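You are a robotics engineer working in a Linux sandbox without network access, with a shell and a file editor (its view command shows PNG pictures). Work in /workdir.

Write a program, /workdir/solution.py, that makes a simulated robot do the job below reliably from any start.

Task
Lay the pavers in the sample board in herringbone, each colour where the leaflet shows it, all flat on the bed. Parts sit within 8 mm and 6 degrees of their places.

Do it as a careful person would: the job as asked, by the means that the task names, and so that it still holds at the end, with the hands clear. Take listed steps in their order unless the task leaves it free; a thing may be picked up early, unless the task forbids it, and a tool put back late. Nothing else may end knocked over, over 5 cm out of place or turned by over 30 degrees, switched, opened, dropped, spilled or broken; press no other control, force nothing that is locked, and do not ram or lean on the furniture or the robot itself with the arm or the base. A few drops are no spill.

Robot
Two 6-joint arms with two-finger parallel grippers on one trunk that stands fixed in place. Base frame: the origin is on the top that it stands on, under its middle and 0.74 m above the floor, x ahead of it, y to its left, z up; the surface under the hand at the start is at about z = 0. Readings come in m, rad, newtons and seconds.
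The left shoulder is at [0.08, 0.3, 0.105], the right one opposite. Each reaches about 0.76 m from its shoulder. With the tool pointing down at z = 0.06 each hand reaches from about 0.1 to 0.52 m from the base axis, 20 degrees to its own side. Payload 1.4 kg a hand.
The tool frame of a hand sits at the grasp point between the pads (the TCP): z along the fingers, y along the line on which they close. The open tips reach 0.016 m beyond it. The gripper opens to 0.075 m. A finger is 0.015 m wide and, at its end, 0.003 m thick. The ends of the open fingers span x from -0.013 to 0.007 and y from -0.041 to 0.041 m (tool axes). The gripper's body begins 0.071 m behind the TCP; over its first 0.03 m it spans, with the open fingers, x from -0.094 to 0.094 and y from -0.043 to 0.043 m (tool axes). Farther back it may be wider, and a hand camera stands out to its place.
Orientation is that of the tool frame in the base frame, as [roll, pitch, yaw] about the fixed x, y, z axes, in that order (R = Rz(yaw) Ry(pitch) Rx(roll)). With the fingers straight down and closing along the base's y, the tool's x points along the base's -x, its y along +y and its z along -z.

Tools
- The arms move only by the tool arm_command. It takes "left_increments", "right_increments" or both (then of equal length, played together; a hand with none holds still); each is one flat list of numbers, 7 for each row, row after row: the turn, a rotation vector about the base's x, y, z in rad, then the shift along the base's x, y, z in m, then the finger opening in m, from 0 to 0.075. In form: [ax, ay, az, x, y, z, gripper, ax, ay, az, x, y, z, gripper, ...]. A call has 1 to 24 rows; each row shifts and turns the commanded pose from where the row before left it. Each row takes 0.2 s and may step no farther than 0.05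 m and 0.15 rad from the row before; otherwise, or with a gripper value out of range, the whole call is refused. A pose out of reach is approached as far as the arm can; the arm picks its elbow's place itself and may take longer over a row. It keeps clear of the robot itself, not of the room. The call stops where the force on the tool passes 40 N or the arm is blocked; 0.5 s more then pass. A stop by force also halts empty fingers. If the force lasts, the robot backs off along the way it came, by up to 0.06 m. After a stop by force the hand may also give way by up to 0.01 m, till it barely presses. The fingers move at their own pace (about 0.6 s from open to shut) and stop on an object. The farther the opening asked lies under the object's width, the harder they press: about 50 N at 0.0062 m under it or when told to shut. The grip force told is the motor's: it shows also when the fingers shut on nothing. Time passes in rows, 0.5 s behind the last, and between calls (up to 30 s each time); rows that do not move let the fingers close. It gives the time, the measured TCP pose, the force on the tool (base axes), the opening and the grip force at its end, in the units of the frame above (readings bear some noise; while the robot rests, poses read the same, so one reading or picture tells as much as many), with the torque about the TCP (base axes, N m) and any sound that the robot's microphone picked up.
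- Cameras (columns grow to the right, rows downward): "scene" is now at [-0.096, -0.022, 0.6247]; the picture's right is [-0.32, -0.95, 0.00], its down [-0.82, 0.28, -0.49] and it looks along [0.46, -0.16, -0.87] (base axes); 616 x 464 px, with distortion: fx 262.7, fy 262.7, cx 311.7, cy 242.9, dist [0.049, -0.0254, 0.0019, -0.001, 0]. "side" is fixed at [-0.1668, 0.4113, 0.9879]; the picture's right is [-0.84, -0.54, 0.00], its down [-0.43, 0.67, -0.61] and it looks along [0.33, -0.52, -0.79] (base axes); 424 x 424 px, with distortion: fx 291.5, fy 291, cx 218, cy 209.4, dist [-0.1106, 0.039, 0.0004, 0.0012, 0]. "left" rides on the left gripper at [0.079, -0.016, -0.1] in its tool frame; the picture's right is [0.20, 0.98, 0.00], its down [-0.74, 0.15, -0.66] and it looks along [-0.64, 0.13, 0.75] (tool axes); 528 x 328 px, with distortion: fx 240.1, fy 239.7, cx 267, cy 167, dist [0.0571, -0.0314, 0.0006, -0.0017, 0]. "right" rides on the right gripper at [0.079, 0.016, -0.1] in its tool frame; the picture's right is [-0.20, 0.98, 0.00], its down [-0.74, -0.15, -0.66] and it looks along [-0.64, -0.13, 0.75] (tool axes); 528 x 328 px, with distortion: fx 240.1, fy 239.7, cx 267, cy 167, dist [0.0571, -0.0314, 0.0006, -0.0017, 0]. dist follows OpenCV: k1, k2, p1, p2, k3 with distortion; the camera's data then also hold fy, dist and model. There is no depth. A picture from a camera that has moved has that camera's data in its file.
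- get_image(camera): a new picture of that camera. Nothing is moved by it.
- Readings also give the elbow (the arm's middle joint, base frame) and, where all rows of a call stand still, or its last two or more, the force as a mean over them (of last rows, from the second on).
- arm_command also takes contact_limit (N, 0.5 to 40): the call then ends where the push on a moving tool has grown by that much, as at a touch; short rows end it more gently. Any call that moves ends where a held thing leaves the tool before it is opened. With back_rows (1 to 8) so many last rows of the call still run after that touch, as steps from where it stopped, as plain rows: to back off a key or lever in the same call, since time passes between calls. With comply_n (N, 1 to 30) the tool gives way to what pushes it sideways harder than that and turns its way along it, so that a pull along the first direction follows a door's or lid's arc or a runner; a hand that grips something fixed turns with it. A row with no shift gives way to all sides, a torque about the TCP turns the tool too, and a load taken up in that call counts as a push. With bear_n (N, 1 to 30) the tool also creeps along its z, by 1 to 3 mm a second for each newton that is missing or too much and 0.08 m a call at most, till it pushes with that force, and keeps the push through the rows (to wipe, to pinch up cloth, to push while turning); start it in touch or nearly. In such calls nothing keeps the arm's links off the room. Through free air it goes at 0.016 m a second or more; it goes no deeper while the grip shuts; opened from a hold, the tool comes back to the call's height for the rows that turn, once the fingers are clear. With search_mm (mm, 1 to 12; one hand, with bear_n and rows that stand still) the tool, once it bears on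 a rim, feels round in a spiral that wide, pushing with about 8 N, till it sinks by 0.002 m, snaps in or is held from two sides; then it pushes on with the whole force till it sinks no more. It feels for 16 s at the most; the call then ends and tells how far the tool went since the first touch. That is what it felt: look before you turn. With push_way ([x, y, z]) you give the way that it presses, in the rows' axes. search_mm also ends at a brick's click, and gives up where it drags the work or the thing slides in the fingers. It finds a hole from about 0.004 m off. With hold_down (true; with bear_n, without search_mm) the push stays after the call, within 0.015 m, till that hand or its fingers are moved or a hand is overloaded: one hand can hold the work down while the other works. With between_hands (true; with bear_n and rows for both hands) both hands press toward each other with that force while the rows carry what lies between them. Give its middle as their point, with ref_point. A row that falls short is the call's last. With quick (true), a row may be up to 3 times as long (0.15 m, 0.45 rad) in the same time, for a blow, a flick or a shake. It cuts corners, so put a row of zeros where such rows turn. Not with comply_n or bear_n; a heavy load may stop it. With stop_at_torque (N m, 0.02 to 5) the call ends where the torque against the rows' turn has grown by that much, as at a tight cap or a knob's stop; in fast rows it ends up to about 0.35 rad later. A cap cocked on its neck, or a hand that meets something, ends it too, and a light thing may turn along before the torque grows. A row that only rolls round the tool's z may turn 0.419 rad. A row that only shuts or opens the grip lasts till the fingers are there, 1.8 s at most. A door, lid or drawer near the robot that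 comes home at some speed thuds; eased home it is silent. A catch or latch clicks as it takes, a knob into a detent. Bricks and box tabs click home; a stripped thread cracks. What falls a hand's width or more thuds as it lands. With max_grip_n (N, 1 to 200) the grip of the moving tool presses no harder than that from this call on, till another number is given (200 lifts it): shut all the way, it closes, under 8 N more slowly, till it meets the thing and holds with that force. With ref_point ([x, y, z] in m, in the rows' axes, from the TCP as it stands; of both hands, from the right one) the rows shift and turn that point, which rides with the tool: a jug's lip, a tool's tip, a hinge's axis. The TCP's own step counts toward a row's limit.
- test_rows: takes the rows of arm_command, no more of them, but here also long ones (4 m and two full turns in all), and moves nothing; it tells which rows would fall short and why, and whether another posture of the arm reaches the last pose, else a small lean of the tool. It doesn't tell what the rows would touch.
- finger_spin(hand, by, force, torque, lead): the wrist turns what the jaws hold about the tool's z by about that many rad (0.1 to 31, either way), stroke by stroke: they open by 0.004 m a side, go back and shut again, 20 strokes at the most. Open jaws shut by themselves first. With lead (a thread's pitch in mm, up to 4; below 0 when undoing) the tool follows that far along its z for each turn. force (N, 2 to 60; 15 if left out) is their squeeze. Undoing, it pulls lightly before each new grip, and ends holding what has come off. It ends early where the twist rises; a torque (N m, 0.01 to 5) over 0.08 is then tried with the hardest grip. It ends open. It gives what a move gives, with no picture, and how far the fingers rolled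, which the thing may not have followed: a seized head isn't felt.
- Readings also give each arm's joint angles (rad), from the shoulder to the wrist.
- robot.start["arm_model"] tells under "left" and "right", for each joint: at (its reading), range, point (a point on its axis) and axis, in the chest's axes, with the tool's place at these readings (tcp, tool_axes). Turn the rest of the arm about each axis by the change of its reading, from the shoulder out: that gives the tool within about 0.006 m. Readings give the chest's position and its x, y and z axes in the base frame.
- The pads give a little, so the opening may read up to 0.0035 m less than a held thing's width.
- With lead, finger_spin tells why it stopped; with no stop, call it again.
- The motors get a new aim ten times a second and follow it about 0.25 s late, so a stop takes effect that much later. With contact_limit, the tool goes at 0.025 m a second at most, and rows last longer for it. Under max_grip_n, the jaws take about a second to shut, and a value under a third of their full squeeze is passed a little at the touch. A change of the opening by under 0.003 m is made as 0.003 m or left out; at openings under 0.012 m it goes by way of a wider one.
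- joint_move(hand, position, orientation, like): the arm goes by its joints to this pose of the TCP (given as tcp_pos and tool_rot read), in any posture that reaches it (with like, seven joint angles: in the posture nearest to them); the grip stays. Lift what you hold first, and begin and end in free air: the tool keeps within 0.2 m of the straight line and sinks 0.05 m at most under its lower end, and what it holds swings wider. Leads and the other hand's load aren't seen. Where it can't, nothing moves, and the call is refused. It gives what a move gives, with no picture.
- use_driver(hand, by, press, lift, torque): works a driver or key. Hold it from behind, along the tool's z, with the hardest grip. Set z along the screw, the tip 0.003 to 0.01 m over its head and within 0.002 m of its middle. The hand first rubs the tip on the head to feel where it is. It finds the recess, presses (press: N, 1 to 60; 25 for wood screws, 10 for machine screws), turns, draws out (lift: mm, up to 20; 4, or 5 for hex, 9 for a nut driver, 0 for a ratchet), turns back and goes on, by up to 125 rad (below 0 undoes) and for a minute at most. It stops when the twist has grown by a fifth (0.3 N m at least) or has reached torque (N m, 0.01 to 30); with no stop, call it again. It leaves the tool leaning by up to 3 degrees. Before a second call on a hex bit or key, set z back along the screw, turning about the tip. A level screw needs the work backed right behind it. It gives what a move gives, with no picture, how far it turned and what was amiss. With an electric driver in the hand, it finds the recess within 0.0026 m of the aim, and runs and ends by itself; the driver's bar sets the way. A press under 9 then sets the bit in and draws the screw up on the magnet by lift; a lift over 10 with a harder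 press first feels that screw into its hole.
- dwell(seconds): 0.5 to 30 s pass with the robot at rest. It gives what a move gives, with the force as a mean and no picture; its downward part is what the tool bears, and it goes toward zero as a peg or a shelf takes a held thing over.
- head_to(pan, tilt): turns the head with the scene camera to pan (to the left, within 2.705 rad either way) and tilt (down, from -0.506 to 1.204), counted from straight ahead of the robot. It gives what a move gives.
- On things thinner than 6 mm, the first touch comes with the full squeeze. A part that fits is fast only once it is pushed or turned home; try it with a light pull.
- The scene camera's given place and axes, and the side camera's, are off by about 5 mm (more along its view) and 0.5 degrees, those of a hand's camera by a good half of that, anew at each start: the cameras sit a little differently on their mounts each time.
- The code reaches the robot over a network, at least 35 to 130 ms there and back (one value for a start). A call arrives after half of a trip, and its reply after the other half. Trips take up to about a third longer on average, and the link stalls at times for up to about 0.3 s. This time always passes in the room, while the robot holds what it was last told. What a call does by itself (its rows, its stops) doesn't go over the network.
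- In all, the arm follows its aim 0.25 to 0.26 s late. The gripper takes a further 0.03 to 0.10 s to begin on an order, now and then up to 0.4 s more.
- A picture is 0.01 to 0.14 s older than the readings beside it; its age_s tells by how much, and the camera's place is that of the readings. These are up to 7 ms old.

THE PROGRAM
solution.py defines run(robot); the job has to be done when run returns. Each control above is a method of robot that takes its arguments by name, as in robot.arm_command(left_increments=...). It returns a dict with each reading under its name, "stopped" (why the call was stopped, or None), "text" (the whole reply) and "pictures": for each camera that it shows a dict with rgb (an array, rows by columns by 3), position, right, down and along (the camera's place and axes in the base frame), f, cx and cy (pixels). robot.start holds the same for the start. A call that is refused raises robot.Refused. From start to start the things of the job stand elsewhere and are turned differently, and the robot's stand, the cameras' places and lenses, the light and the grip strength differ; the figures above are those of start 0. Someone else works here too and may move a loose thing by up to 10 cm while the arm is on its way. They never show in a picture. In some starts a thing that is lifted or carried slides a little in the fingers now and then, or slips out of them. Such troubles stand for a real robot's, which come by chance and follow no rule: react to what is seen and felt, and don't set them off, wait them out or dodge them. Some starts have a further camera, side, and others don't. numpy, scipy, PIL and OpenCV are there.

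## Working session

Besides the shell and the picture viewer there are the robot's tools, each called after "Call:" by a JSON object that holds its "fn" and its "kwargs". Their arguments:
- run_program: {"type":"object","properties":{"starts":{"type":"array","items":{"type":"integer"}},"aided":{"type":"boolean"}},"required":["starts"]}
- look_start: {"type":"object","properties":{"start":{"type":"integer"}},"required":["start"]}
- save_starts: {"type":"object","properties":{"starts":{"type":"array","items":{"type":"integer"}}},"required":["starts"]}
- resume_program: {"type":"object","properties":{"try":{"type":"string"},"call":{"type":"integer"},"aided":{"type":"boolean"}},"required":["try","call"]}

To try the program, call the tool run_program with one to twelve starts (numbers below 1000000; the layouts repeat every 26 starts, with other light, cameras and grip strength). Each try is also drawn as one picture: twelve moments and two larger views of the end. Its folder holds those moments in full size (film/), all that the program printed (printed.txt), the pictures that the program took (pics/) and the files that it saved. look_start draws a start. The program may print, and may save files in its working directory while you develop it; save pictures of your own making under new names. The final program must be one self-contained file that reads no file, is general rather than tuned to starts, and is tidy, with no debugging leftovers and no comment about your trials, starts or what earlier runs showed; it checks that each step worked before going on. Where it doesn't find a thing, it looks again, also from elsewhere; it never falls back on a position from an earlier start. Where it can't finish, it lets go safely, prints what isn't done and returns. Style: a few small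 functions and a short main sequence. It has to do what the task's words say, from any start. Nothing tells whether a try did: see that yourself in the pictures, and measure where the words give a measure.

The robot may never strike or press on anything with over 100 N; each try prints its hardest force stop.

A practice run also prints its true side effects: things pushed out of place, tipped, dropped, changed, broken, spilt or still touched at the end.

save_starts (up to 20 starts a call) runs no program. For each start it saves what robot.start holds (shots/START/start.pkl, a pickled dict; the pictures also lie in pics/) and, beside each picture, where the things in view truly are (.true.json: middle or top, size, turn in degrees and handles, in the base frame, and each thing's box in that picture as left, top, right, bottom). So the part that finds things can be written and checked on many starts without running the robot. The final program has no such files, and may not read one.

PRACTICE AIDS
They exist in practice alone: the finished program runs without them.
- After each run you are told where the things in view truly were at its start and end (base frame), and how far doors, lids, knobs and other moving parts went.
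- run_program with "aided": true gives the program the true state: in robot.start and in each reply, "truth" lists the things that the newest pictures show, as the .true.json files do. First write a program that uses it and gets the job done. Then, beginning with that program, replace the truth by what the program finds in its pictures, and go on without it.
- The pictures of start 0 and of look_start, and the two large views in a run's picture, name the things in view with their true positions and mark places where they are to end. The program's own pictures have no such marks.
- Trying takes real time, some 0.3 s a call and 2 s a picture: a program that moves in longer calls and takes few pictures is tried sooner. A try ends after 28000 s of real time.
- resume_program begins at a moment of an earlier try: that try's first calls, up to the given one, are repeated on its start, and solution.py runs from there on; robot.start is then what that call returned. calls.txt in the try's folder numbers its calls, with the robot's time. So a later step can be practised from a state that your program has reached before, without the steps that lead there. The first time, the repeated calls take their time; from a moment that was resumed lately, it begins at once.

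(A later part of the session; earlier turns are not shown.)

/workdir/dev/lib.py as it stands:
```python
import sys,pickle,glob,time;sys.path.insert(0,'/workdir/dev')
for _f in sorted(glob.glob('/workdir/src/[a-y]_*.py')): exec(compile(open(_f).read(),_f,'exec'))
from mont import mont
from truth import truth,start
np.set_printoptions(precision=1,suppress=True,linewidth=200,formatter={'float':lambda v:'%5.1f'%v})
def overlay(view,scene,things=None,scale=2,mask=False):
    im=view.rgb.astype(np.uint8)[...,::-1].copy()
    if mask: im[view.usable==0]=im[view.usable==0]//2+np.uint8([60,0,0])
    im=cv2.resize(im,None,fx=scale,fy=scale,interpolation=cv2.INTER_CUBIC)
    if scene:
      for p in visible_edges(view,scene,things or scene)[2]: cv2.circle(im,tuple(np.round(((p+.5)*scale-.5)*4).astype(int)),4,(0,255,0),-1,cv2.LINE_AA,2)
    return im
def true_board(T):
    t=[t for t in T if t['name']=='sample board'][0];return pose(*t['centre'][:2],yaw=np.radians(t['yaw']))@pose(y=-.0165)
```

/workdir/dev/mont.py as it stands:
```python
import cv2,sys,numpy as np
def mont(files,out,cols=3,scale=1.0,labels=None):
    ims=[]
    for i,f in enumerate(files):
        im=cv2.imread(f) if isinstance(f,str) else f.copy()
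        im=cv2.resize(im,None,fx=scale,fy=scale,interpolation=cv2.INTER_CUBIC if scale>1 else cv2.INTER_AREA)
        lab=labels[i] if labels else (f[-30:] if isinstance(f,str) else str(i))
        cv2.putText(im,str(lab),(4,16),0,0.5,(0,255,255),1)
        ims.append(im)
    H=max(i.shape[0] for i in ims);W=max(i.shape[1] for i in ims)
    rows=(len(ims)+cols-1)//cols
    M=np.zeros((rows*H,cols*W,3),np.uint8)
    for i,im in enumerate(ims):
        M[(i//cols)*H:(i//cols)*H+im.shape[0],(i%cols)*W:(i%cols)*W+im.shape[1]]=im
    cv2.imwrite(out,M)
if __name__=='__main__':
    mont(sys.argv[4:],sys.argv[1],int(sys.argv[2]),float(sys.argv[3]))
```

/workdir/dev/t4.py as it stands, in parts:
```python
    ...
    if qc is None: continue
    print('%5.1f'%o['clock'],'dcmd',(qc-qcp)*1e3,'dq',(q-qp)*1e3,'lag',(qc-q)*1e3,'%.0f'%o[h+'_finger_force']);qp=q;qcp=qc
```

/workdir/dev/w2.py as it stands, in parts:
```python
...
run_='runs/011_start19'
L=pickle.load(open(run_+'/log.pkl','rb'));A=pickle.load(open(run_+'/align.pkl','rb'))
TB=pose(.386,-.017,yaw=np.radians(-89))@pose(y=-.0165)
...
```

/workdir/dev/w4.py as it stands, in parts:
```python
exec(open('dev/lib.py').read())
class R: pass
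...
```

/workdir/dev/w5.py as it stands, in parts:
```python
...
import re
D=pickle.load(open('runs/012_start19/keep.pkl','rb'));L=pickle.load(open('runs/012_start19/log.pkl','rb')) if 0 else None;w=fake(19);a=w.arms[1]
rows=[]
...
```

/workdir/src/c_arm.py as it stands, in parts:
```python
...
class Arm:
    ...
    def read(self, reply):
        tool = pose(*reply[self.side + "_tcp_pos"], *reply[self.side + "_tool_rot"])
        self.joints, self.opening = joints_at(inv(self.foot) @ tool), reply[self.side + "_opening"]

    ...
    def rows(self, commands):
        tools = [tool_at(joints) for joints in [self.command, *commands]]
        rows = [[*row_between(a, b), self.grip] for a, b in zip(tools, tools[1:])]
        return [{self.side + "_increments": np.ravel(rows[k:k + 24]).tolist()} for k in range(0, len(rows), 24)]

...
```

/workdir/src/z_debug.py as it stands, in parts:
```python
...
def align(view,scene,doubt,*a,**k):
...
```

```bash
cd /workdir && awk '$1>=74 && $1<=92' runs/013_start19/trace.txt | cut -c1-200; echo; awk '$1>=150 && $1<=167' runs/013_start13/trace.txt | cut -c1-200;  echo; awk '$1>=505 && $1<=526' runs/013_start13/trace.txt | cut -c1-220; sed -n '86,92p' runs/013_start19/calls.txt | cut -c1-250
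```

```text
  74   97.9   align cam [ -1.4   2.0   2.3   0.4  -0.2  -0.0] 0.88 0.85 sd [  0.6   0.5   0.9   0.2   0.3   0.2]
  74   97.9 flat True top 0.0 fit 0.85 [ -2.4  -2.7  -0.8  -0.8  -1.0   3.1]
  74   97.9 laid True 1.9,-1.4,3.1
  74   97.9 ==== FILL 2 ('dark', 0, 1.5, -0.5, 1.3)
  77  104.4   test []
  78  104.4   test []
  78  104.4 pick right dark(0.273,-0.311,0.013,29) lean -0.00 q [  2.2  -0.7 127.1  53.6  -0.0  27.0]
  82  111.8   align cam [  1.5   0.4   0.8  -0.8   0.1   0.3] 0.88 sd [  8.2   8.2   0.6   1.0   0.5   2.2]
  84  114.9   go True tip [272.2 -309.6  35.6] err [ -0.3   0.4  -0.4] F [-1.0, -0.9, 0.6]
  85  114.9   align cam [  0.3  -1.3  -1.0  -0.3   0.2   0.3] 0.90 sd [  1.0   1.1   0.4   0.7   0.3   1.0]
  86  116.6   go True tip [273.0 -310.4  16.8] err [  0.5  -0.5   0.8] F [-0.3, -0.2, 1.0]
  87  116.6   align cam [ -0.4   0.3  -0.3  -0.1  -0.0  -0.1] 0.89 sd [  0.8   0.8   0.3   0.6   0.2   0.8]
  89  120.6 !! STOPPED stopped in row 7 (right hand): the held thing left the tool; the commanded pose is now the
  91  122.9 !! pick failed

 151  183.5   align cam [  1.1  -0.2  -0.6   0.1  -0.0   0.3] 0.92 0.87 0.91 0.91 sd [  0.4   0.4   0.4   0.1   0.2   0.1]
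 151  183.5 flat True top 0.8 fit 0.91 [ -0.2  -0.5   0.2  -0.3  -0.4  -0.5]
 151  183.5 laid True -0.2,-0.1,1.0 | -2.0,-1.9,0.1 | -0.7,-1.2,-0.3
 151  183.5 ==== FILL 4 ('buff', 2, 0, -2.9, 0.3)
 152  183.5   test []
 153  183.5   test []
 153  183.5 pick left buff(0.080,0.636,0.013,57) lean -0.00 q [ 85.4  25.9  93.5  57.0  -0.8 -25.5]
 157  190.0   align cam [  0.5  -0.3   5.7   0.4   0.7  -0.0] 0.88 sd [  4.5   4.5   0.7   0.7   0.7   0.9]
 159  193.1   go True tip [ 82.4 632.8  35.0] err [  0.9  -1.8  -1.0] F [-0.6, 0.0, 1.1]
 160  193.1   align cam [ -1.4  -0.9  -0.0   0.1   0.2  -0.0] 0.89 sd [  1.0   1.0   0.4   0.6   0.5   0.7]
 161  194.8   go True tip [ 82.2 634.3  15.4] err [  0.8  -0.2  -0.6] F [0.1, 0.0, 1.4]
 162  194.8   align cam [ -0.4  -0.9   0.1  -0.0   0.2   0.0] 0.89 sd [  0.8   0.8   0.3   0.5   0.4   0.6]
 164  198.2 !! STOPPED stopped in row 6 (left hand): the held thing left the tool; the commanded pose is now the 
 166  201.0 !! pick failed

 505  631.5   go True tip [290.3 716.4  36.2] err [ -0.5   0.1   0.2] F [-0.6, -3.4, -0.8]
 506  631.5   align cam [ -0.0  -0.1   0.2   0.0   0.0  -0.0] 0.91 sd [  0.7   0.7   0.3   0.4   0.2   0.6]
 507  632.9   go True tip [291.6 718.5  37.4] err [  0.8   2.3   1.4] F [-1.5, -5.0, -0.7]
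 508  632.9   align cam [ -0.1  -0.1  -0.1   0.0  -0.0   0.0] 0.91 sd [  0.6   0.6   0.3   0.4   0.2   0.5]
 510  635.7   go True tip [290.4 716.9  16.7] err [ -0.6   0.9   0.7] F [1.1, 4.0, 0.6]
 511  635.7   align cam [ -0.1   0.4   1.3  -0.1  -0.1  -0.0] 0.91 sd [  0.9   0.9   0.3   0.4   0.2   0.5]
 515  640.7   align held [ -0.0   0.4   0.0   0.0   0.1   0.2] 0.91 sd [  0.1   0.2   0.3   0.6   0.3   0.2]
 515  640.7 picked hold [  0.3  -0.4   3.0  -0.0   8.8  -0.2] tips [ -1.0  -3.2  -1.5] bias [ -0.9   0.8   0.6   3.4   0.9  -1.4] [ 12.5  -1.1  -1.6]
 520  653.0   align held [  0.0   0.0   0.0  -0.0  -0.0  -0.0] 0.41 sd [  0.0   0.0   0.0   0.0   0.0   0.0]
 520  653.0   align held [  0.3  -0.1  -5.1  -0.1   0.9   0.0] 0.83 sd [  0.1   0.1   0.3   0.3   0.3   0.1]
 520  653.0 !! slid [  0.3  -0.1  -5.1  -0.1   0.9   0.0]
 520  653.0   align cam [ -2.2  -0.8  -2.4  -1.4   0.4  -0.2] 0.79 0.76 0.76 0.67 0.47 0.85 0.87 0.00 0.91 sd [  0.2   0.3   0.6   0.2   0.1   0.1]
 521  656.0   go True tip [265.3 401.1  67.8] err [  1.2   0.4  -1.6] F [-0.2, 0.2, -1.1]
 522  656.0   align held [  0.0  -0.0  -0.0   0.0  -0.0   0.0] 0.76 sd [  0.0   0.0   0.0   0.0   0.0   0.0]
 522  656.0   align held [ -0.8   0.1  -0.6  -0.0  -2.7  -0.0] 0.83 sd [  0.1   0.1   0.3   0.3   0.3   0.1]
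 522  656.0   align cam [ -0.3   0.1  -0.7  -0.0  -0.0   0.2] 0.77 0.71 0.76 0.72 0.52 0.87 0.88 0.00 0.88 sd [  0.2   0.2   0.4   0.1   0.1   0.1]
 522  656.0 lower 49 err [ -0.0   1.3  47.9  -0.2   0.4  -0.3] miss 1.5 aim [-102.0 -80.2] lag [-1, 3, -1, -9, 35, -3]
 523  658.3 !! STOPPED stopped in row 6 (left hand): the held thing left the tool; the commanded pose is now the 
 523  658.3   go False tip [264.0 403.9  61.5] err [ -0.0   3.2  -0.3] F [0.2, -0.6, -0.1]
 523  658.3 !! lower: lost 0.017
 523  658.3 !! insert None
 523  658.3 laid False 1.5,0.1,1.1 | -0.1,-1.1,-0.2 | 0.1,-0.7,0.8 | -2.0,1.8,0.3 | -3.6,2.0,-0.5 | -1.9,2.8,-0.2 | 0.1,-0.7,-0.1 | -2.6,-0.1,-0.1
 523  658.3 !! lay failed
86 116.6 s arm_command
87 116.7 s get_image
88 118.7 s arm_command
89 120.6 s arm_command
90 121.7 s arm_command
91 122.9 s arm_command
92 125.7 s arm_command
```

```bash
cd /workdir && cat > dev/x1.py <<'E'
exec(open('dev/lib.py').read())
L=pickle.load(open(sys.argv[1]+'/log.pkl','rb'))
for n in range(int(sys.argv[2]),int(sys.argv[3])+1):
    name,k,o=L[n]
    side=[s for s in('left','right') if s+'_increments' in k or k.get('camera')==s]
    s=side[0] if side else 'left'
    print(n,name,len(k.get(s+'_increments',[]))//7,o.get('clock'),o.get(s+'_tcp_pos'),o.get(s+'_opening'),o.get(s+'_finger_force'),o.get('stopped'),[ (t['name'][:4],t['centre'],t['yaw']) for t in o.get('truth',[]) if o.get(s+'_tcp_pos') is not None and norm(np.subtract(t['centre'],o[s+'_tcp_pos'])[:2])<.04 and 'paver' in t['name']] if name=='get_image' else '')
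E
python dev/x1.py runs/013_start19 84 92; python dev/x1.py runs/013_start13 159 167;python dev/x1.py runs/013_start13 511 526; python - <<'E'
import pickle
L=pickle.load(open('/workdir/runs/013_start13/log.pkl','rb'))
print(L[520][2]['truth'][:3]); print(L[523][2].keys())
E
```

```text
84 arm_command 5 114.9 [0.2721, -0.3105, 0.0519] 0.075 0.0 None 
85 get_image 0 None None None None None []
86 arm_command 5 116.6 [0.2727, -0.3097, 0.0322] 0.075 0.0 None 
87 get_image 0 None None None None None []
88 arm_command 1 118.7 [0.2725, -0.3098, 0.0318] 0.0495 59.0 None 
89 arm_command 8 120.6 [0.2729, -0.3097, 0.0807] 0.0 31.8 stopped in row 7 (right hand): the held thing left the tool; the commanded pose is now the measured one 
90 arm_command 3 121.7 [0.2716, -0.3107, 0.0901] 0.0 31.3 None 
91 arm_command 1 122.9 [0.2715, -0.3107, 0.0913] 0.075 0.2 None 
92 arm_command 11 125.7 [0.5572, 0.299, 0.458] 0.075 0.0 None 
159 arm_command 5 193.1 [0.0732, 0.6505, 0.0578] 0.0745 0.0 None 
160 get_image 0 None None None None None []
161 arm_command 5 194.8 [0.0714, 0.6518, 0.0382] 0.0745 0.1 None 
162 get_image 0 None None None None None []
163 arm_command 1 196.5 [0.0714, 0.6522, 0.038] 0.0495 53.6 None 
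164 arm_command 9 198.2 [0.0726, 0.6573, 0.0767] 0.0 37.1 stopped in row 6 (left hand): the held thing left the tool; the commanded pose is now the measured one 
165 arm_command 5 199.8 [0.0724, 0.6538, 0.1015] 0.0 37.7 None 
166 arm_command 1 201.0 [0.0717, 0.6538, 0.1033] 0.075 0.0 None 
167 arm_command 4 202.3 [0.0642, 0.5949, 0.1303] 0.075 0.1 None 
511 get_image 0 None None None None None []
512 arm_command 1 637.4 [0.2787, 0.7377, 0.0458] 0.0497 54.0 None 
513 arm_command 8 639.6 [0.2791, 0.7343, 0.0993] 0.0497 53.9 None 
514 arm_command 3 640.7 [0.2783, 0.7367, 0.1038] 0.0497 54.4 None 
515 get_image 0 None None None None None []
516 arm_command 7 642.8 [0.2069, 0.616, 0.1321] 0.0495 53.0 None 
517 arm_command 24 648.2 [0.3081, 0.4676, 0.1302] 0.0495 53.0 None 
518 arm_command 12 651.2 [0.3901, 0.4005, 0.1275] 0.0495 52.6 None 
519 arm_command 6 653.0 [0.2631, 0.4058, 0.1044] 0.0495 52.8 None 
520 get_image 0 None None None None None []
521 arm_command 10 656.0 [0.2679, 0.4083, 0.0886] 0.0495 53.0 None 
522 get_image 0 None None None None None []
523 arm_command 6 658.3 [0.2664, 0.4113, 0.0816] 0.017 0.1 stopped in row 6 (left hand): the held thing left the tool; the commanded pose is now the measured one 
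524 arm_command 4 659.7 [0.2714, 0.4113, 0.0998] 0.0 41.4 None 
525 arm_command 3 660.9 [0.268, 0.4143, 0.1008] 0.0 41.8 None 
526 arm_command 1 662.0 [0.2673, 0.4144, 0.1007] 0.0745 0.1 None 
[{'name': 'sample board', 'centre': [0.364, 0.3, 0.013], 'size': [0.338, 0.267, 0.026], 'yaw': -90.0, 'tilt': 0, 'foot_top_z': [0.0, 0.026]}, {'name': 'clay paver', 'centre': [0.265, 0.402, 0.076], 'size': [0.102, 0.05, 0.025], 'yaw': -91.0, 'tilt': 3, 'foot_top_z': [0.061, 0.091]}, {'name': 'clay paver', 'centre': [0.426, 0.252, 0.025], 'size': [0.102, 0.05, 0.025], 'yaw': 90.0, 'tilt': 0, 'foot_top_z': [0.012, 0.037]}]
dict_keys(['stopped', 'clock', 'left_tcp_pos', 'left_tool_rot', 'left_contact_force', 'left_torque', 'left_opening', 'left_finger_force', 'left_joint angles', 'left_elbow', 'right_tcp_pos', 'right_tool_rot', 'right_contact_force', 'right_torque', 'right_opening', 'right_finger_force', 'right_joint angles', 'right_elbow', "left joints allow a turn about the tool's z of", 'chest position', 'chest axes', 'head pan, tilt', 'stopped in row 6 (left hand)', 'truth', 'pictures'])
```

```bash
cd /workdir && awk '$1>=619 && $1<=645' runs/013_start24/trace.txt | grep -v "align held" | cut -c1-200; cat > dev/x2.py <<'E'
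exec(open('dev/lib.py').read())
import re
# truth of the paver just laid, at each flatness check
for d in sys.argv[1:]:
    L=pickle.load(open(d+'/log.pkl','rb'))
    A={a['n']:a for a in pickle.load(open(d+'/align.pkl','rb'))}
    for line in open(d+'/trace.txt'):
        if ' flat ' in line:
            n=int(line.split()[0]);T=L[n][2]['truth'];a=A[n];p=[s for s in a['scene'][1:] if s[2] is not None][-1]
            B=true_board(T)@inv(a['scene'][0][1]);c=(B@p[1])[:3,3]
            t=min([t for t in T if 'paver' in t['name']],key=lambda t:norm(np.subtract(t['centre'],c)))
            if 'False' in line or t['foot_top_z'][1]>.038: print(d[-3:],line.strip()[:90],p[0],t['tilt'],t['foot_top_z'],np.round((c-t['centre'])*1e3)[:2])
E
python dev/x2.py runs/013_start{19,13,5,0,24,7}
```

```text
 619  803.9 picked hold [  0.3   0.4   3.1  -0.7  15.2   0.3] tips [  6.2  -0.2  -2.3] bias [  0.4   0.1   0.3   1.6  -1.4  -1.0] [ 15.5  -4.0   1.1]
 624  816.8 !! slid [ -1.3  -0.1   1.0   0.0  -6.2   0.0]
 624  816.8   align cam [ -1.8   4.1   1.8  -0.7  -0.9  -0.4] 0.86 0.00 0.00 0.43 0.63 0.31 0.70 0.80 0.67 0.65 0.90 0.82 0.78 sd [  0.6   0.2   0.4   0.2   0.2   0.2]
 626  822.9   go True tip [180.3 -257.4  61.5] err [  1.1   1.9   0.3] F [0.9, -0.7, 0.3]
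 627  822.9   align cam [  1.3  -0.7   0.0  -0.3   0.0   0.2] 0.83 0.00 0.00 0.61 0.83 0.37 0.73 0.85 0.71 0.62 0.90 0.85 0.71 sd [  0.4   0.2   0.3   0.1   0.1   0.1]
 627  822.9 lower 47 err [ -1.6  -0.7  47.5  -0.1  -0.0  -0.6] miss 1.9 aim [136.0 -27.9] lag [-4, 3, 7, 7, -21, 3]
 628  825.2   go True tip [178.9 -257.8  55.3] err [  0.0   0.3  -0.4] F [1.4, -1.2, -0.7]
 629  825.2   align cam [ -0.1  -0.0   0.0  -0.0   0.0  -0.0] 0.89 0.00 0.00 0.32 0.40 0.33 0.71 0.72 0.72 0.65 0.91 0.86 0.71 sd [  0.3   0.1   0.2   0.1   0.1   0.1]
 629  825.2 lower 41 err [ -0.0  -0.4  40.8   0.1   0.0   0.0] miss 0.4 aim [136.3 -29.1] lag [-5, 1, 6, 9, -21, 4]
 630  827.5   go True tip [182.6 -260.5  49.8] err [ -0.3  -0.3   0.6] F [-2.0, 1.2, 2.1]
 631  827.5   align cam [ -0.7   0.3  -0.5   0.2  -0.0  -0.2] 0.88 0.00 0.00 0.07 0.21 0.30 0.71 0.90 0.74 0.67 0.90 0.80 0.70 sd [  0.3   0.1   0.2   0.1   0.1   0.1]
 631  827.5 lower 35 err [  0.4  -0.5  35.6  -0.1  -0.2   0.3] miss 0.7 aim [132.3 -27.3] lag [-10, 3, 8, 4, -25, 15]
 632  829.9   go True tip [181.7 -261.4  44.9] err [ -1.2  -1.2   1.0] F [-0.9, 0.6, 0.8]
 633  829.9   align cam [ -0.1   0.0   0.3  -0.1   0.0  -0.1] 0.89 0.00 0.00 0.08 0.00 0.13 0.65 0.91 0.76 0.72 0.91 0.81 0.74 sd [  0.3   0.1   0.2   0.1   0.1   0.1]
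 633  829.9 lower 29 err [  1.1   1.3  30.1   0.1  -0.4   0.5] miss 1.5 aim [132.2 -27.3] lag [-16, 9, 5, -2, -23, 13]
 634  831.7   go True tip [181.5 -260.9  43.4] err [ -1.3  -0.8   0.0] F [-0.9, 0.6, 0.3]
 635  831.7   align cam [  0.1   0.1   0.2  -0.0  -0.0  -0.1] 0.89 0.00 0.00 0.09 0.00 0.23 0.72 0.89 0.75 0.70 0.91 0.82 0.72 sd [  0.3   0.1   0.2   0.1   0.1   0.1]
 635  831.7 lower 29 err [  1.4   1.1  28.9   0.3  -0.3  -0.1] miss 1.6 aim [132.2 -27.3] lag [-16, 4, 6, -8, -27, 4]
 636  833.4   go True tip [182.2 -260.7  41.9] err [ -0.7  -0.7  -1.2] F [-1.0, 0.6, 0.2]
 637  833.4   align cam [ -0.3   0.1  -0.0   0.0  -0.0  -0.1] 0.90 0.00 0.00 0.08 0.00 0.19 0.72 0.92 0.76 0.70 0.91 0.82 0.73 sd [  0.2   0.1   0.2   0.1   0.1   0.1]
 637  833.4 lower 29 err [  0.7   0.5  27.4   0.3  -0.2  -0.1] miss 0.8 aim [132.2 -27.4] lag [-14, -1, 4, -7, -29, 4]
 638  835.3   go True tip [182.4 -260.1  39.7] err [ -0.8  -0.1   0.9] F [-1.2, 1.6, 2.5]
 639  835.3   align cam [  0.2  -0.1  -0.1   0.0  -0.0   0.0] 0.91 0.00 0.00 0.15 0.00 0.14 0.71 0.91 0.74 0.70 0.91 0.82 0.72 sd [  0.2   0.1   0.2   0.1   0.1   0.1]
 639  835.3 lower 24 err [  0.7   0.2  25.4   0.2   0.0  -0.2] miss 0.8 aim [131.9 -27.4] lag [-14, -4, 10, -14, -32, 7]
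 644  842.1   align cam [  0.1   0.2   0.7   0.0   0.2   0.6] 0.88 0.00 0.31 0.84 0.86 0.58 0.77 0.79 0.70 0.66 0.79 0.83 0.58 0.74 sd [  0.4   0.2   0.3   0.1   0.1   0.1]
 644  842.1 flat False top 9.1 fit 0.74 [  0.1  -1.4   8.1   1.2   1.0   1.1]
 644  842.1 !! NOT FLAT 9.1 0.74
 644  842.1 laid True -0.9,1.9,0.0 | -2.3,-0.7,0.2 | -1.7,-2.2,-0.5 | -2.5,-0.0,-1.1 | -4.7,2.4,-0.6 | -3.2,1.8,-1.1 | 0.1,-2.4,0.4 | -3.4,-0.2,-0.5 | 2.5,-1.9,-0.5 | -0.5,-0.5,3.1 | -0.2,-0.4,-0.2 | 
 644  842.1 ==== FILL 14 ('red', 4.5, 3, 0.0, 0.7)
 645  842.1   test ["row 11, 12, 13, 14, 15, 16, 17, 18 (row 11: the arm would meet the robot's body; short by 0.012 m an"]
t19 437  547.5 flat False top 4.4 fit 0.88 [ -1.5  -0.1   3.1   0.1   1.5   0.0] red 0 [0.012, 0.037] [  0.0   0.0]
t19 603  778.3 flat False top 6.0 fit 0.80 [ -0.2  -0.7   3.5  -0.2   2.7  -0.1] red 0 [0.012, 0.037] [ -1.0   1.0]
t19 952 1252.4 flat False top 7.8 fit 0.87 [ -1.1   1.4   4.4  -0.7   3.6   0.1] red 0 [0.012, 0.037] [  1.0  -0.0]
rt5 237  279.3 flat False top 9.0 fit 0.75 [ -2.1   1.2   5.1  -2.0   3.4  -0.8] red 0 [0.012, 0.037] [  1.0   0.0]
rt5 272  321.0 flat False top 8.7 fit 0.77 [ -2.9   1.5   5.4  -1.2   3.2  -0.8] red 0 [0.012, 0.037] [  2.0   0.0]
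rt5 388  470.1 flat False top 5.1 fit 0.76 [ -1.2   0.8   3.2  -1.2   1.5  -0.1] red 0 [0.012, 0.037] [  2.0  -1.0]
rt5 429  517.9 flat False top 4.9 fit 0.81 [ -1.5  -0.6   2.7  -1.5   1.7  -0.8] red 0 [0.012, 0.037] [  1.0  -0.0]
rt0 303  370.6 flat False top 9.3 fit 0.86 [ -0.7   1.3   4.4  -1.3   4.8  -0.3] red 0 [0.012, 0.037] [  0.0  -1.0]
t24 644  842.1 flat False top 9.1 fit 0.74 [  0.1  -1.4   8.1   1.2   1.0   1.1] buff 14 [0.011, 0.05] [ -3.0  -1.0]
rt7 278  349.8 flat False top 5.8 fit 0.79 [ -0.4  -1.7   4.4   2.8   0.3  -0.1] red 0 [0.012, 0.037] [ -0.0  -0.0]
rt7 529  681.0 flat False top 9.9 fit 0.74 [ -1.7   0.0   4.2   0.9   6.1  -0.2] red 0 [0.012, 0.037] [  4.0   1.0]
rt7 799 1047.8 flat False top 6.4 fit 0.76 [ -2.2  -1.1   4.8   1.0   2.5   0.8] buff 0 [0.012, 0.037] [ -1.0   1.0]
```

```bash
cd /workdir && python dev/mont.py /tmp/a.png 2 0.9 runs/013_start5/ov0237c.jpg runs/013_start0/ov0303c.jpg runs/013_start7/ov0529c.jpg runs/013_start24/ov0644c.jpg
```

```text
(no output)
```

View /tmp/a.png

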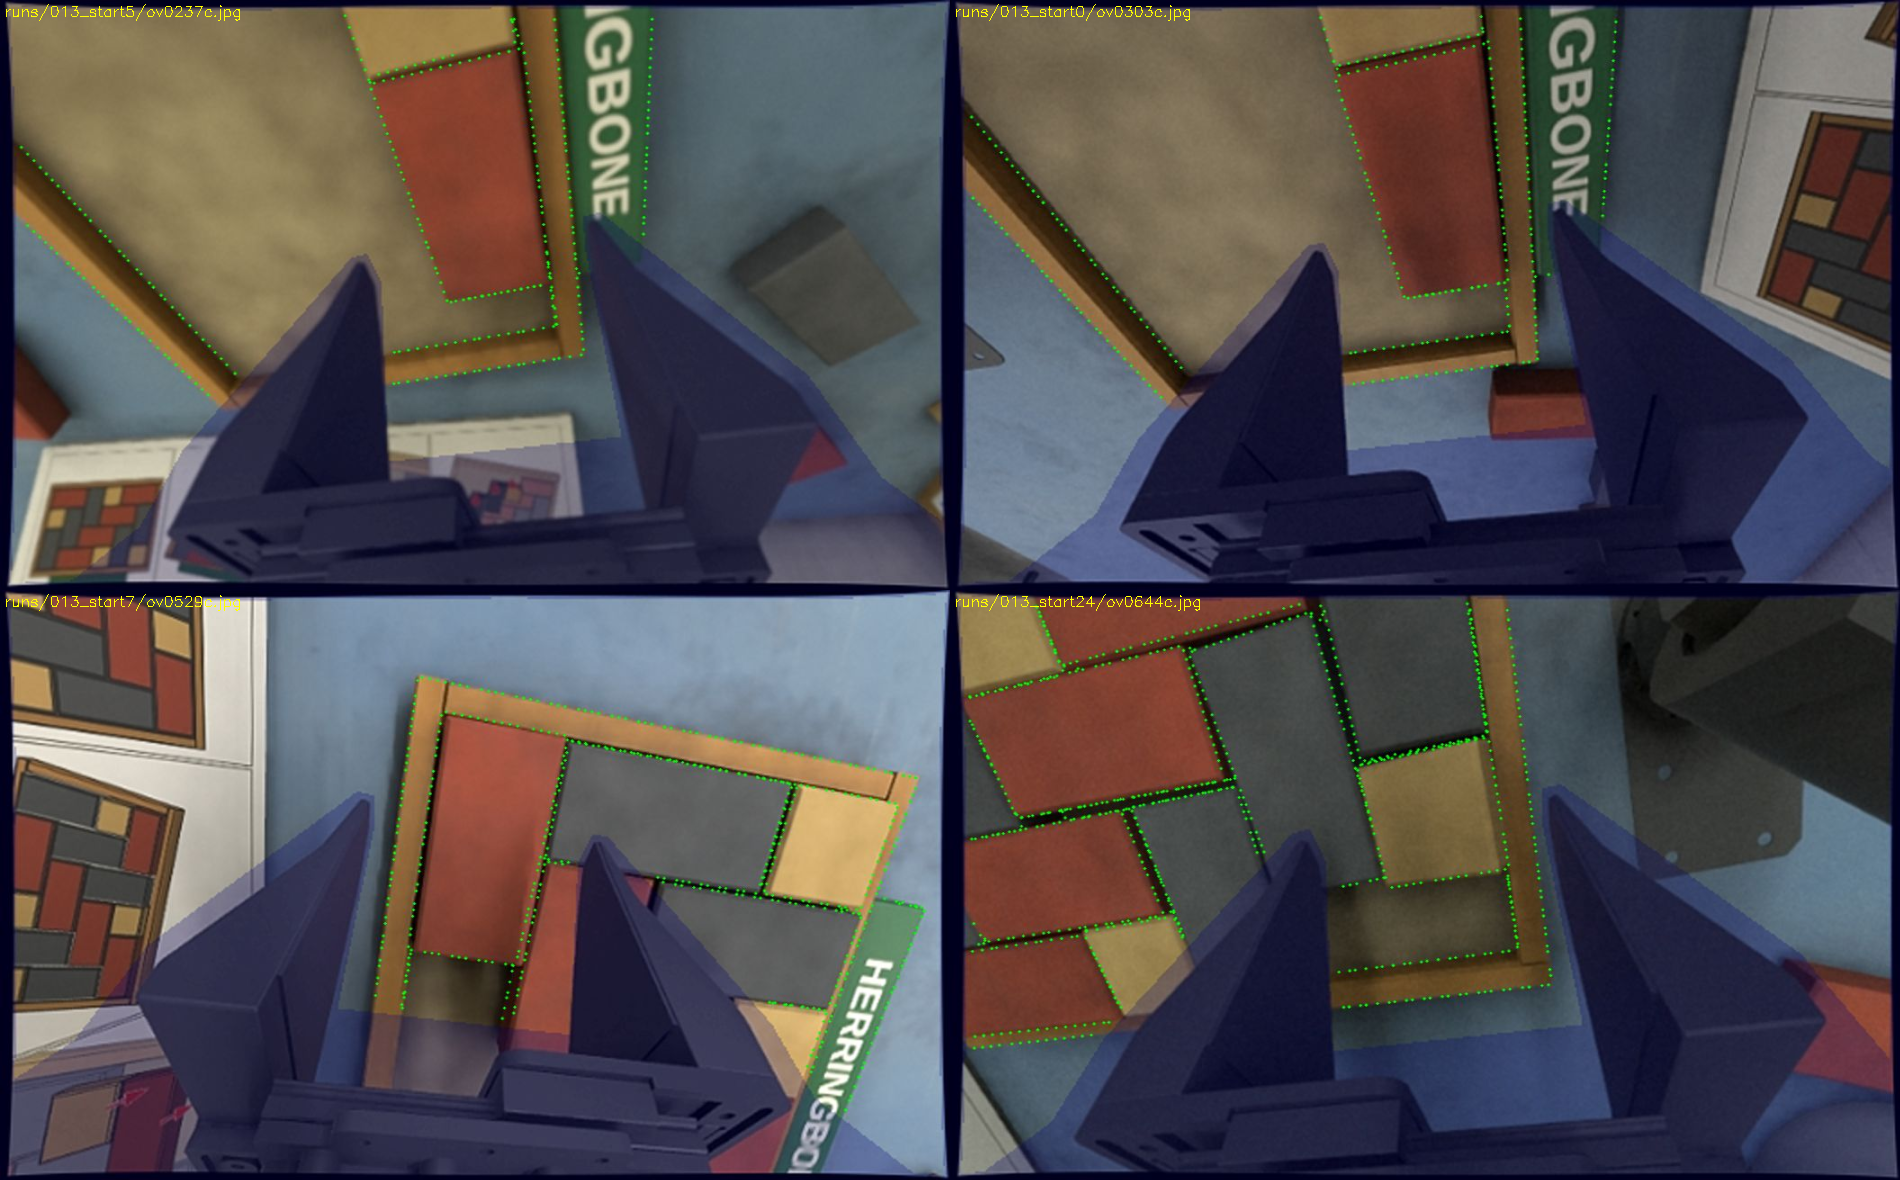

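```bash
cd /workdir && awk '$1>=800' runs/013_start7/trace.txt | grep -v "align held" | cut -c1-190 | head -50; echo; awk '$1>=810' runs/013_start5/trace.txt | cut -c1-190 | head -50; ls runs/013_start7/pics | tail -7
```

```text
 802 1055.4   test ["row 14, 15, 16, 17, 18 (row 14: the arm would meet the robot's body; short by 0.016 m and 0.017 rad;"]
 803 1055.4   test []
 803 1055.4 !! refused
 804 1055.4   test ["row 13, 14, 15, 16, 17, 18 (row 13: the arm would meet the robot's body; short by 0.003 m and 0.0 ra"]
 804 1055.4 !! refused
 805 1055.4   test ["row 14, 15, 16, 17, 18 (row 14: the arm would meet the robot's body; short by 0.022 m and 0.035 rad;"]
 805 1055.4 !! refused
 806 1055.4   test ["row 15, 16 (row 15: the arm would meet the robot's body; short by 0.004 m and 0.0 rad; another postu"]
 806 1055.4 !! refused
 807 1055.4   test ["row 14, 15, 16, 17, 18 (row 14: the arm would meet the robot's body; short by 0.021 m and 0.017 rad;"]
 807 1055.4 !! refused
 808 1055.4   test ["row 14, 15, 16, 17, 18 (row 14: the arm would meet the robot's body; short by 0.007 m and 0.017 rad;"]
 808 1055.4 !! refused
 809 1055.4   test []
 809 1055.4 !! push
 809 1055.4 push right red(0.163,-0.326,0.013,78) to [144.5 -409.3] tilt 17 0.03 q [ 32.9  -6.3 139.5  61.9  -0.8  42.1]
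 813 1066.7   align cam [ -2.1  -0.5   0.1   0.5  -0.3  -0.0] 0.91 sd [  4.5   4.7   1.9   1.1   1.0   1.1]
 815 1069.8   go True tip [177.6 -272.4  33.5] err [  0.2   0.4   0.5] F [-0.8, 0.9, 0.6]
 816 1069.8   align cam [  0.5  -0.1  -0.5   0.2  -0.1   0.2] 0.91 sd [  1.2   1.3   0.8   0.9   0.8   0.8]
 817 1071.8   go True tip [177.2 -272.2   8.9] err [ -0.0   0.6   0.9] F [0.7, 0.3, 1.3]
 818 1073.0   go True tip [177.2 -272.6   7.0] err [ -0.1   0.2  -1.0] F [-0.9, 1.3, 1.3]
 820 1076.0   go True tip [173.5 -293.2   6.0] err [  1.1   0.3  -2.0] F [0.9, 3.6, 1.4]
 821 1077.8   go True tip [164.2 -313.5   7.3] err [ -3.2   0.7  -0.7] F [0.8, 3.1, -0.6]
 822 1079.6   go True tip [159.3 -335.0   7.9] err [ -3.3  -0.1  -0.1] F [0.7, 3.1, 0.3]
 823 1081.4   go True tip [158.9 -356.6   9.6] err [  1.2  -1.0   1.6] F [1.4, 2.3, 0.5]
 849 1124.3 !! survey 0 + 13
 849 1124.3 board(0.411,0.107,0.000,85)
 871 1160.4 !! survey 0 + 13
 871 1160.4 board(0.411,0.107,0.000,85)
 893 1196.1 !! survey 0 + 13
 893 1196.1 board(0.411,0.107,0.000,85)
 915 1232.1 !! survey 0 + 13
 915 1232.1 board(0.411,0.107,0.000,85)
 937 1268.8 !! survey 0 + 13
 937 1268.8 board(0.411,0.107,0.000,85)
 959 1305.1 !! survey 0 + 13
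 959 1305.1 board(0.411,0.107,0.000,85)

 812 1077.9   align cam [ -0.9   0.8   0.4  -0.1   0.2  -0.3] 0.90 0.00 0.00 0.00 0.00 0.86 0.00 0.75 0.00 0.00 0.91 0.46 0.00 0.81 sd [  0.3   0.3   0.2   0.1   0.2   0.1]
 812 1077.9 flat True top -0.6 fit 0.81 [ -0.2  -0.8  -1.2  -0.8  -0.8   0.8]
 812 1077.9 laid True 0.2,1.0,-2.0 | -1.3,2.3,-0.1 | 1.3,-0.8,-0.1 | 2.2,-0.5,0.4 | 0.2,1.4,0.6 | 0.8,-1.1,0.4 | 1.7,-1.0,0.5 | -2.0,1.2,-0.3 | 0.9,1.0,0.4 | -0.9,0.9,1.0 | 0.2,-1.1,0.2 | 1.
 812 1077.9 ==== FILL 14 ('red', 4.5, 3, 0.0, 0.7)
 813 1077.9   test []
 813 1077.9 !! push
 813 1077.9 push right red(0.611,-0.012,0.013,39) to [491.3 -109.9] tilt 52 0.0 q [ 30.6  59.5  61.3   7.9   6.8  93.0]
 817 1088.2   align cam [  5.6  -0.5  -1.4   0.1   1.2  -1.2] 0.89 sd [  5.8   2.6   3.3   0.5   0.7   0.6]
 818 1090.3   go True tip [671.6  46.9  36.0] err [  2.3  -0.8   3.0] F [-4.3, -3.6, -0.3]
 819 1090.3   align cam [  0.7   0.5  -0.1  -0.0   0.1  -0.0] 0.91 sd [  1.3   0.6   1.1   0.4   0.6   0.5]
 820 1092.3   go True tip [671.7  49.9  13.8] err [  2.4   2.1   5.8] F [-3.6, -2.0, 0.5]
 821 1093.5   go True tip [672.3  50.5  13.4] err [  3.0   2.8   5.4] F [-5.5, -4.3, 1.0]
 823 1096.7   go True tip [654.9  37.8  19.3] err [  2.5   4.3  11.3] F [5.0, 1.9, 1.0]
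 824 1098.7   go True tip [640.3  25.1  21.9] err [  4.9   5.8  13.9] F [4.7, 4.4, 1.3]
 825 1100.8   go True tip [621.5  10.6  21.1] err [  3.1   5.5  13.1] F [3.6, 3.2, 3.1]
 826 1102.8   go True tip [606.8  -2.8  21.0] err [  5.3   6.4  13.0] F [3.8, 3.9, 4.0]
 827 1104.8   go True tip [588.6 -19.9  20.6] err [  4.1   3.6  12.6] F [3.9, 5.2, 4.3]
 828 1106.8   go True tip [573.2 -34.7  19.6] err [  5.7   3.0  11.6] F [3.9, 4.7, 4.9]
 829 1109.3 !! STOPPED stopped in row 7 (right hand): the arm was blocked (hand on something outside); the comman
 829 1109.3   go False tip [557.9 -46.3  22.3] err [  7.2   5.6  14.3] F [-0.4, 0.0, -0.7]
 829 1109.3 !! CRASH    r=f(*a,**k)
  File "solution.py", line 917, in push
    arm.lift()
    ~~~~~~~~^^
  File "solution.py", line 565, in lift
    self.move(np.clip(self.joints_for(goal), LOWEST, HIGHEST), 0.01)
    ~~~~~~~~~^^^^^^^^^^^^^^^^^^^^^^^^^^^^^^^^^^^^^^^^^^^^^^^^^^^^^^^
  File "solution.py", line 501, in move
    return self.play(np.clip([*commands, commands[-1]], LOWEST, HIGHEST))
           ~~~~~~~~~^^^^^^^^^^^^^^^^^^^^^^^^^^^^^^^^^^^^^^^^^^^^^^^^^^^^^
  File "solution.py", line 469, in play
    reply = self.robot.arm_command(**rows)
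  File "solution.py", line 1104, in f
    o=getattr(s.r,n)(**k);_S['n']+=1;_S['clock']=o.get('clock',_S['clock'])
    return self._answer()
           ~~~~~~~~~~~~^^
Refused: row 1 steps farther than a row can; nothing moved
988_scene.png
991_scene.json
991_scene.png
996_scene.json
996_scene.png
999_scene.json
999_scene.png
```

```bash
cd /workdir && ls runs/013_start7/pics | grep scene.png | grep -E "^8[2-4]"; cd runs/013_start7/pics; python ../../../dev/mont.py /tmp/a.png 3 1 $(ls | grep scene.png | grep -E "^8[2-4]" | tail -6); cd /workdir; python dev/mont.py /tmp/b.png 3 1 runs/013_start5/pics/817_right.png runs/013_start5/pics/819_right.png $(ls runs/013_start5/film/* | tail -3); ls runs/013_start5/film/; grep -i -E "side effect|touch|pushed|dropped" runs/013_start5/printed.txt | head
```

```text
00_0s.png
01_59s.png
02_137s.png
03_215s.png
04_405s.png
05_620s.png
06_732s.png
07_888s.png
08_966s.png
09_977s.png
10_995s.png
11_1109s.pngTraceback (most recent call last):
  File "/workdir/runs/013_start7/pics/../../../dev/mont.py", line 17, in <module>
    mont(sys.argv[4:],sys.argv[1],int(sys.argv[2]),float(sys.argv[3]))
    ~~~~^^^^^^^^^^^^^^^^^^^^^^^^^^^^^^^^^^^^^^^^^^^^^^^^^^^^^^^^^^^^^^
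  File "/workdir/runs/013_start7/pics/../../../dev/mont.py", line 10, in mont
    H=max(i.shape[0] for i in ims);W=max(i.shape[1] for i in ims)
ValueError: max() iterable argument is empty
```

View /tmp/a.png

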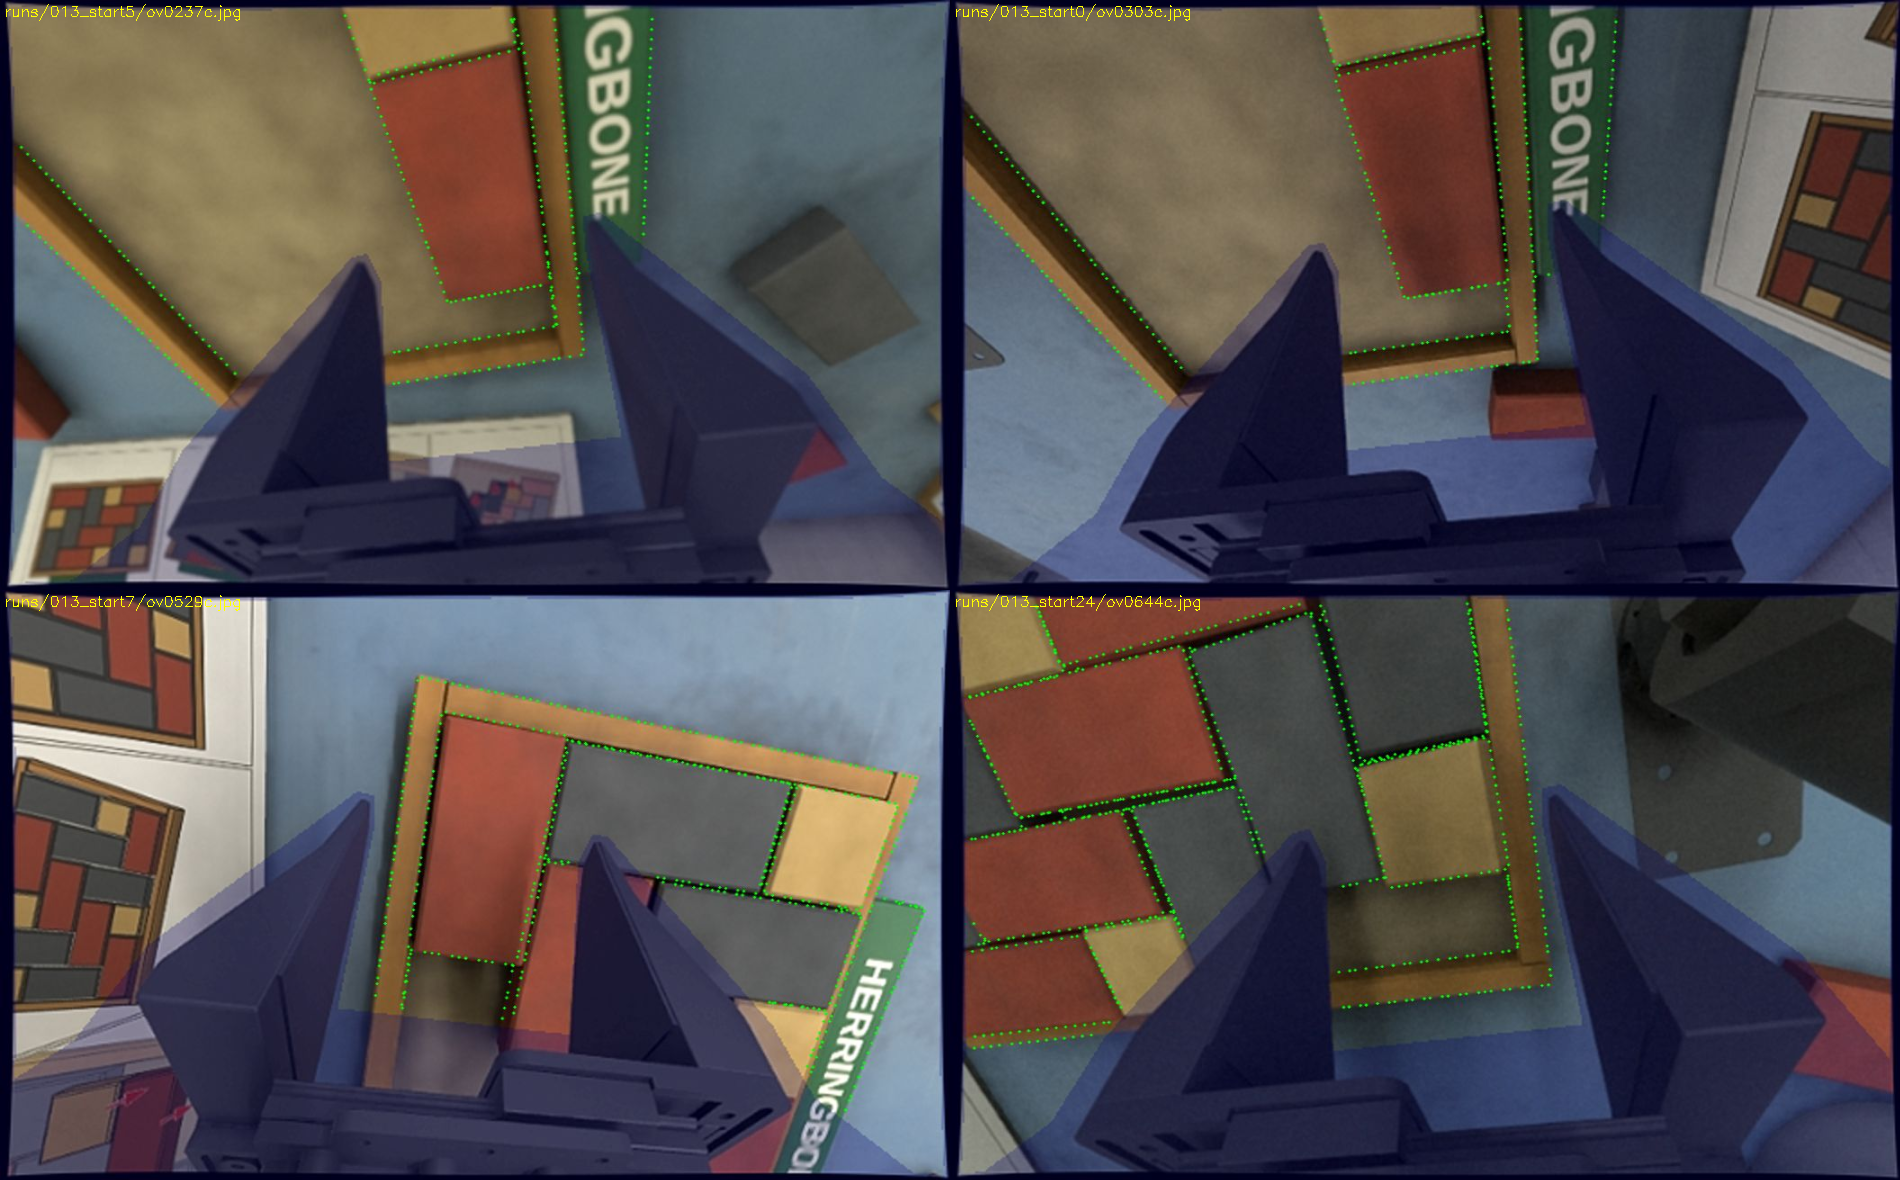

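```bash
cd /workdir && cat > dev/pics.py <<'E'
exec(open('dev/lib.py').read())
# pics.py run lo hi cols scale
L=pickle.load(open(sys.argv[1]+'/log.pkl','rb'));ims=[];lab=[]
for n in range(int(sys.argv[2]),int(sys.argv[3])+1):
    if L[n][0]=='get_image': ims.append(list(L[n][2]['pictures'].values())[0]['rgb'][...,::-1].copy());lab.append(n)
mont(ims,'/tmp/a.png',int(sys.argv[4]),float(sys.argv[5]),lab)
E
python dev/pics.py runs/013_start7 825 849 3 0.9; python dev/mont.py /tmp/b.png 3 0.7 runs/013_start5/ov0817c.jpg runs/013_start5/ov0819c.jpg runs/013_start5/film/11_1109s.png
```

```text
(no output)
```

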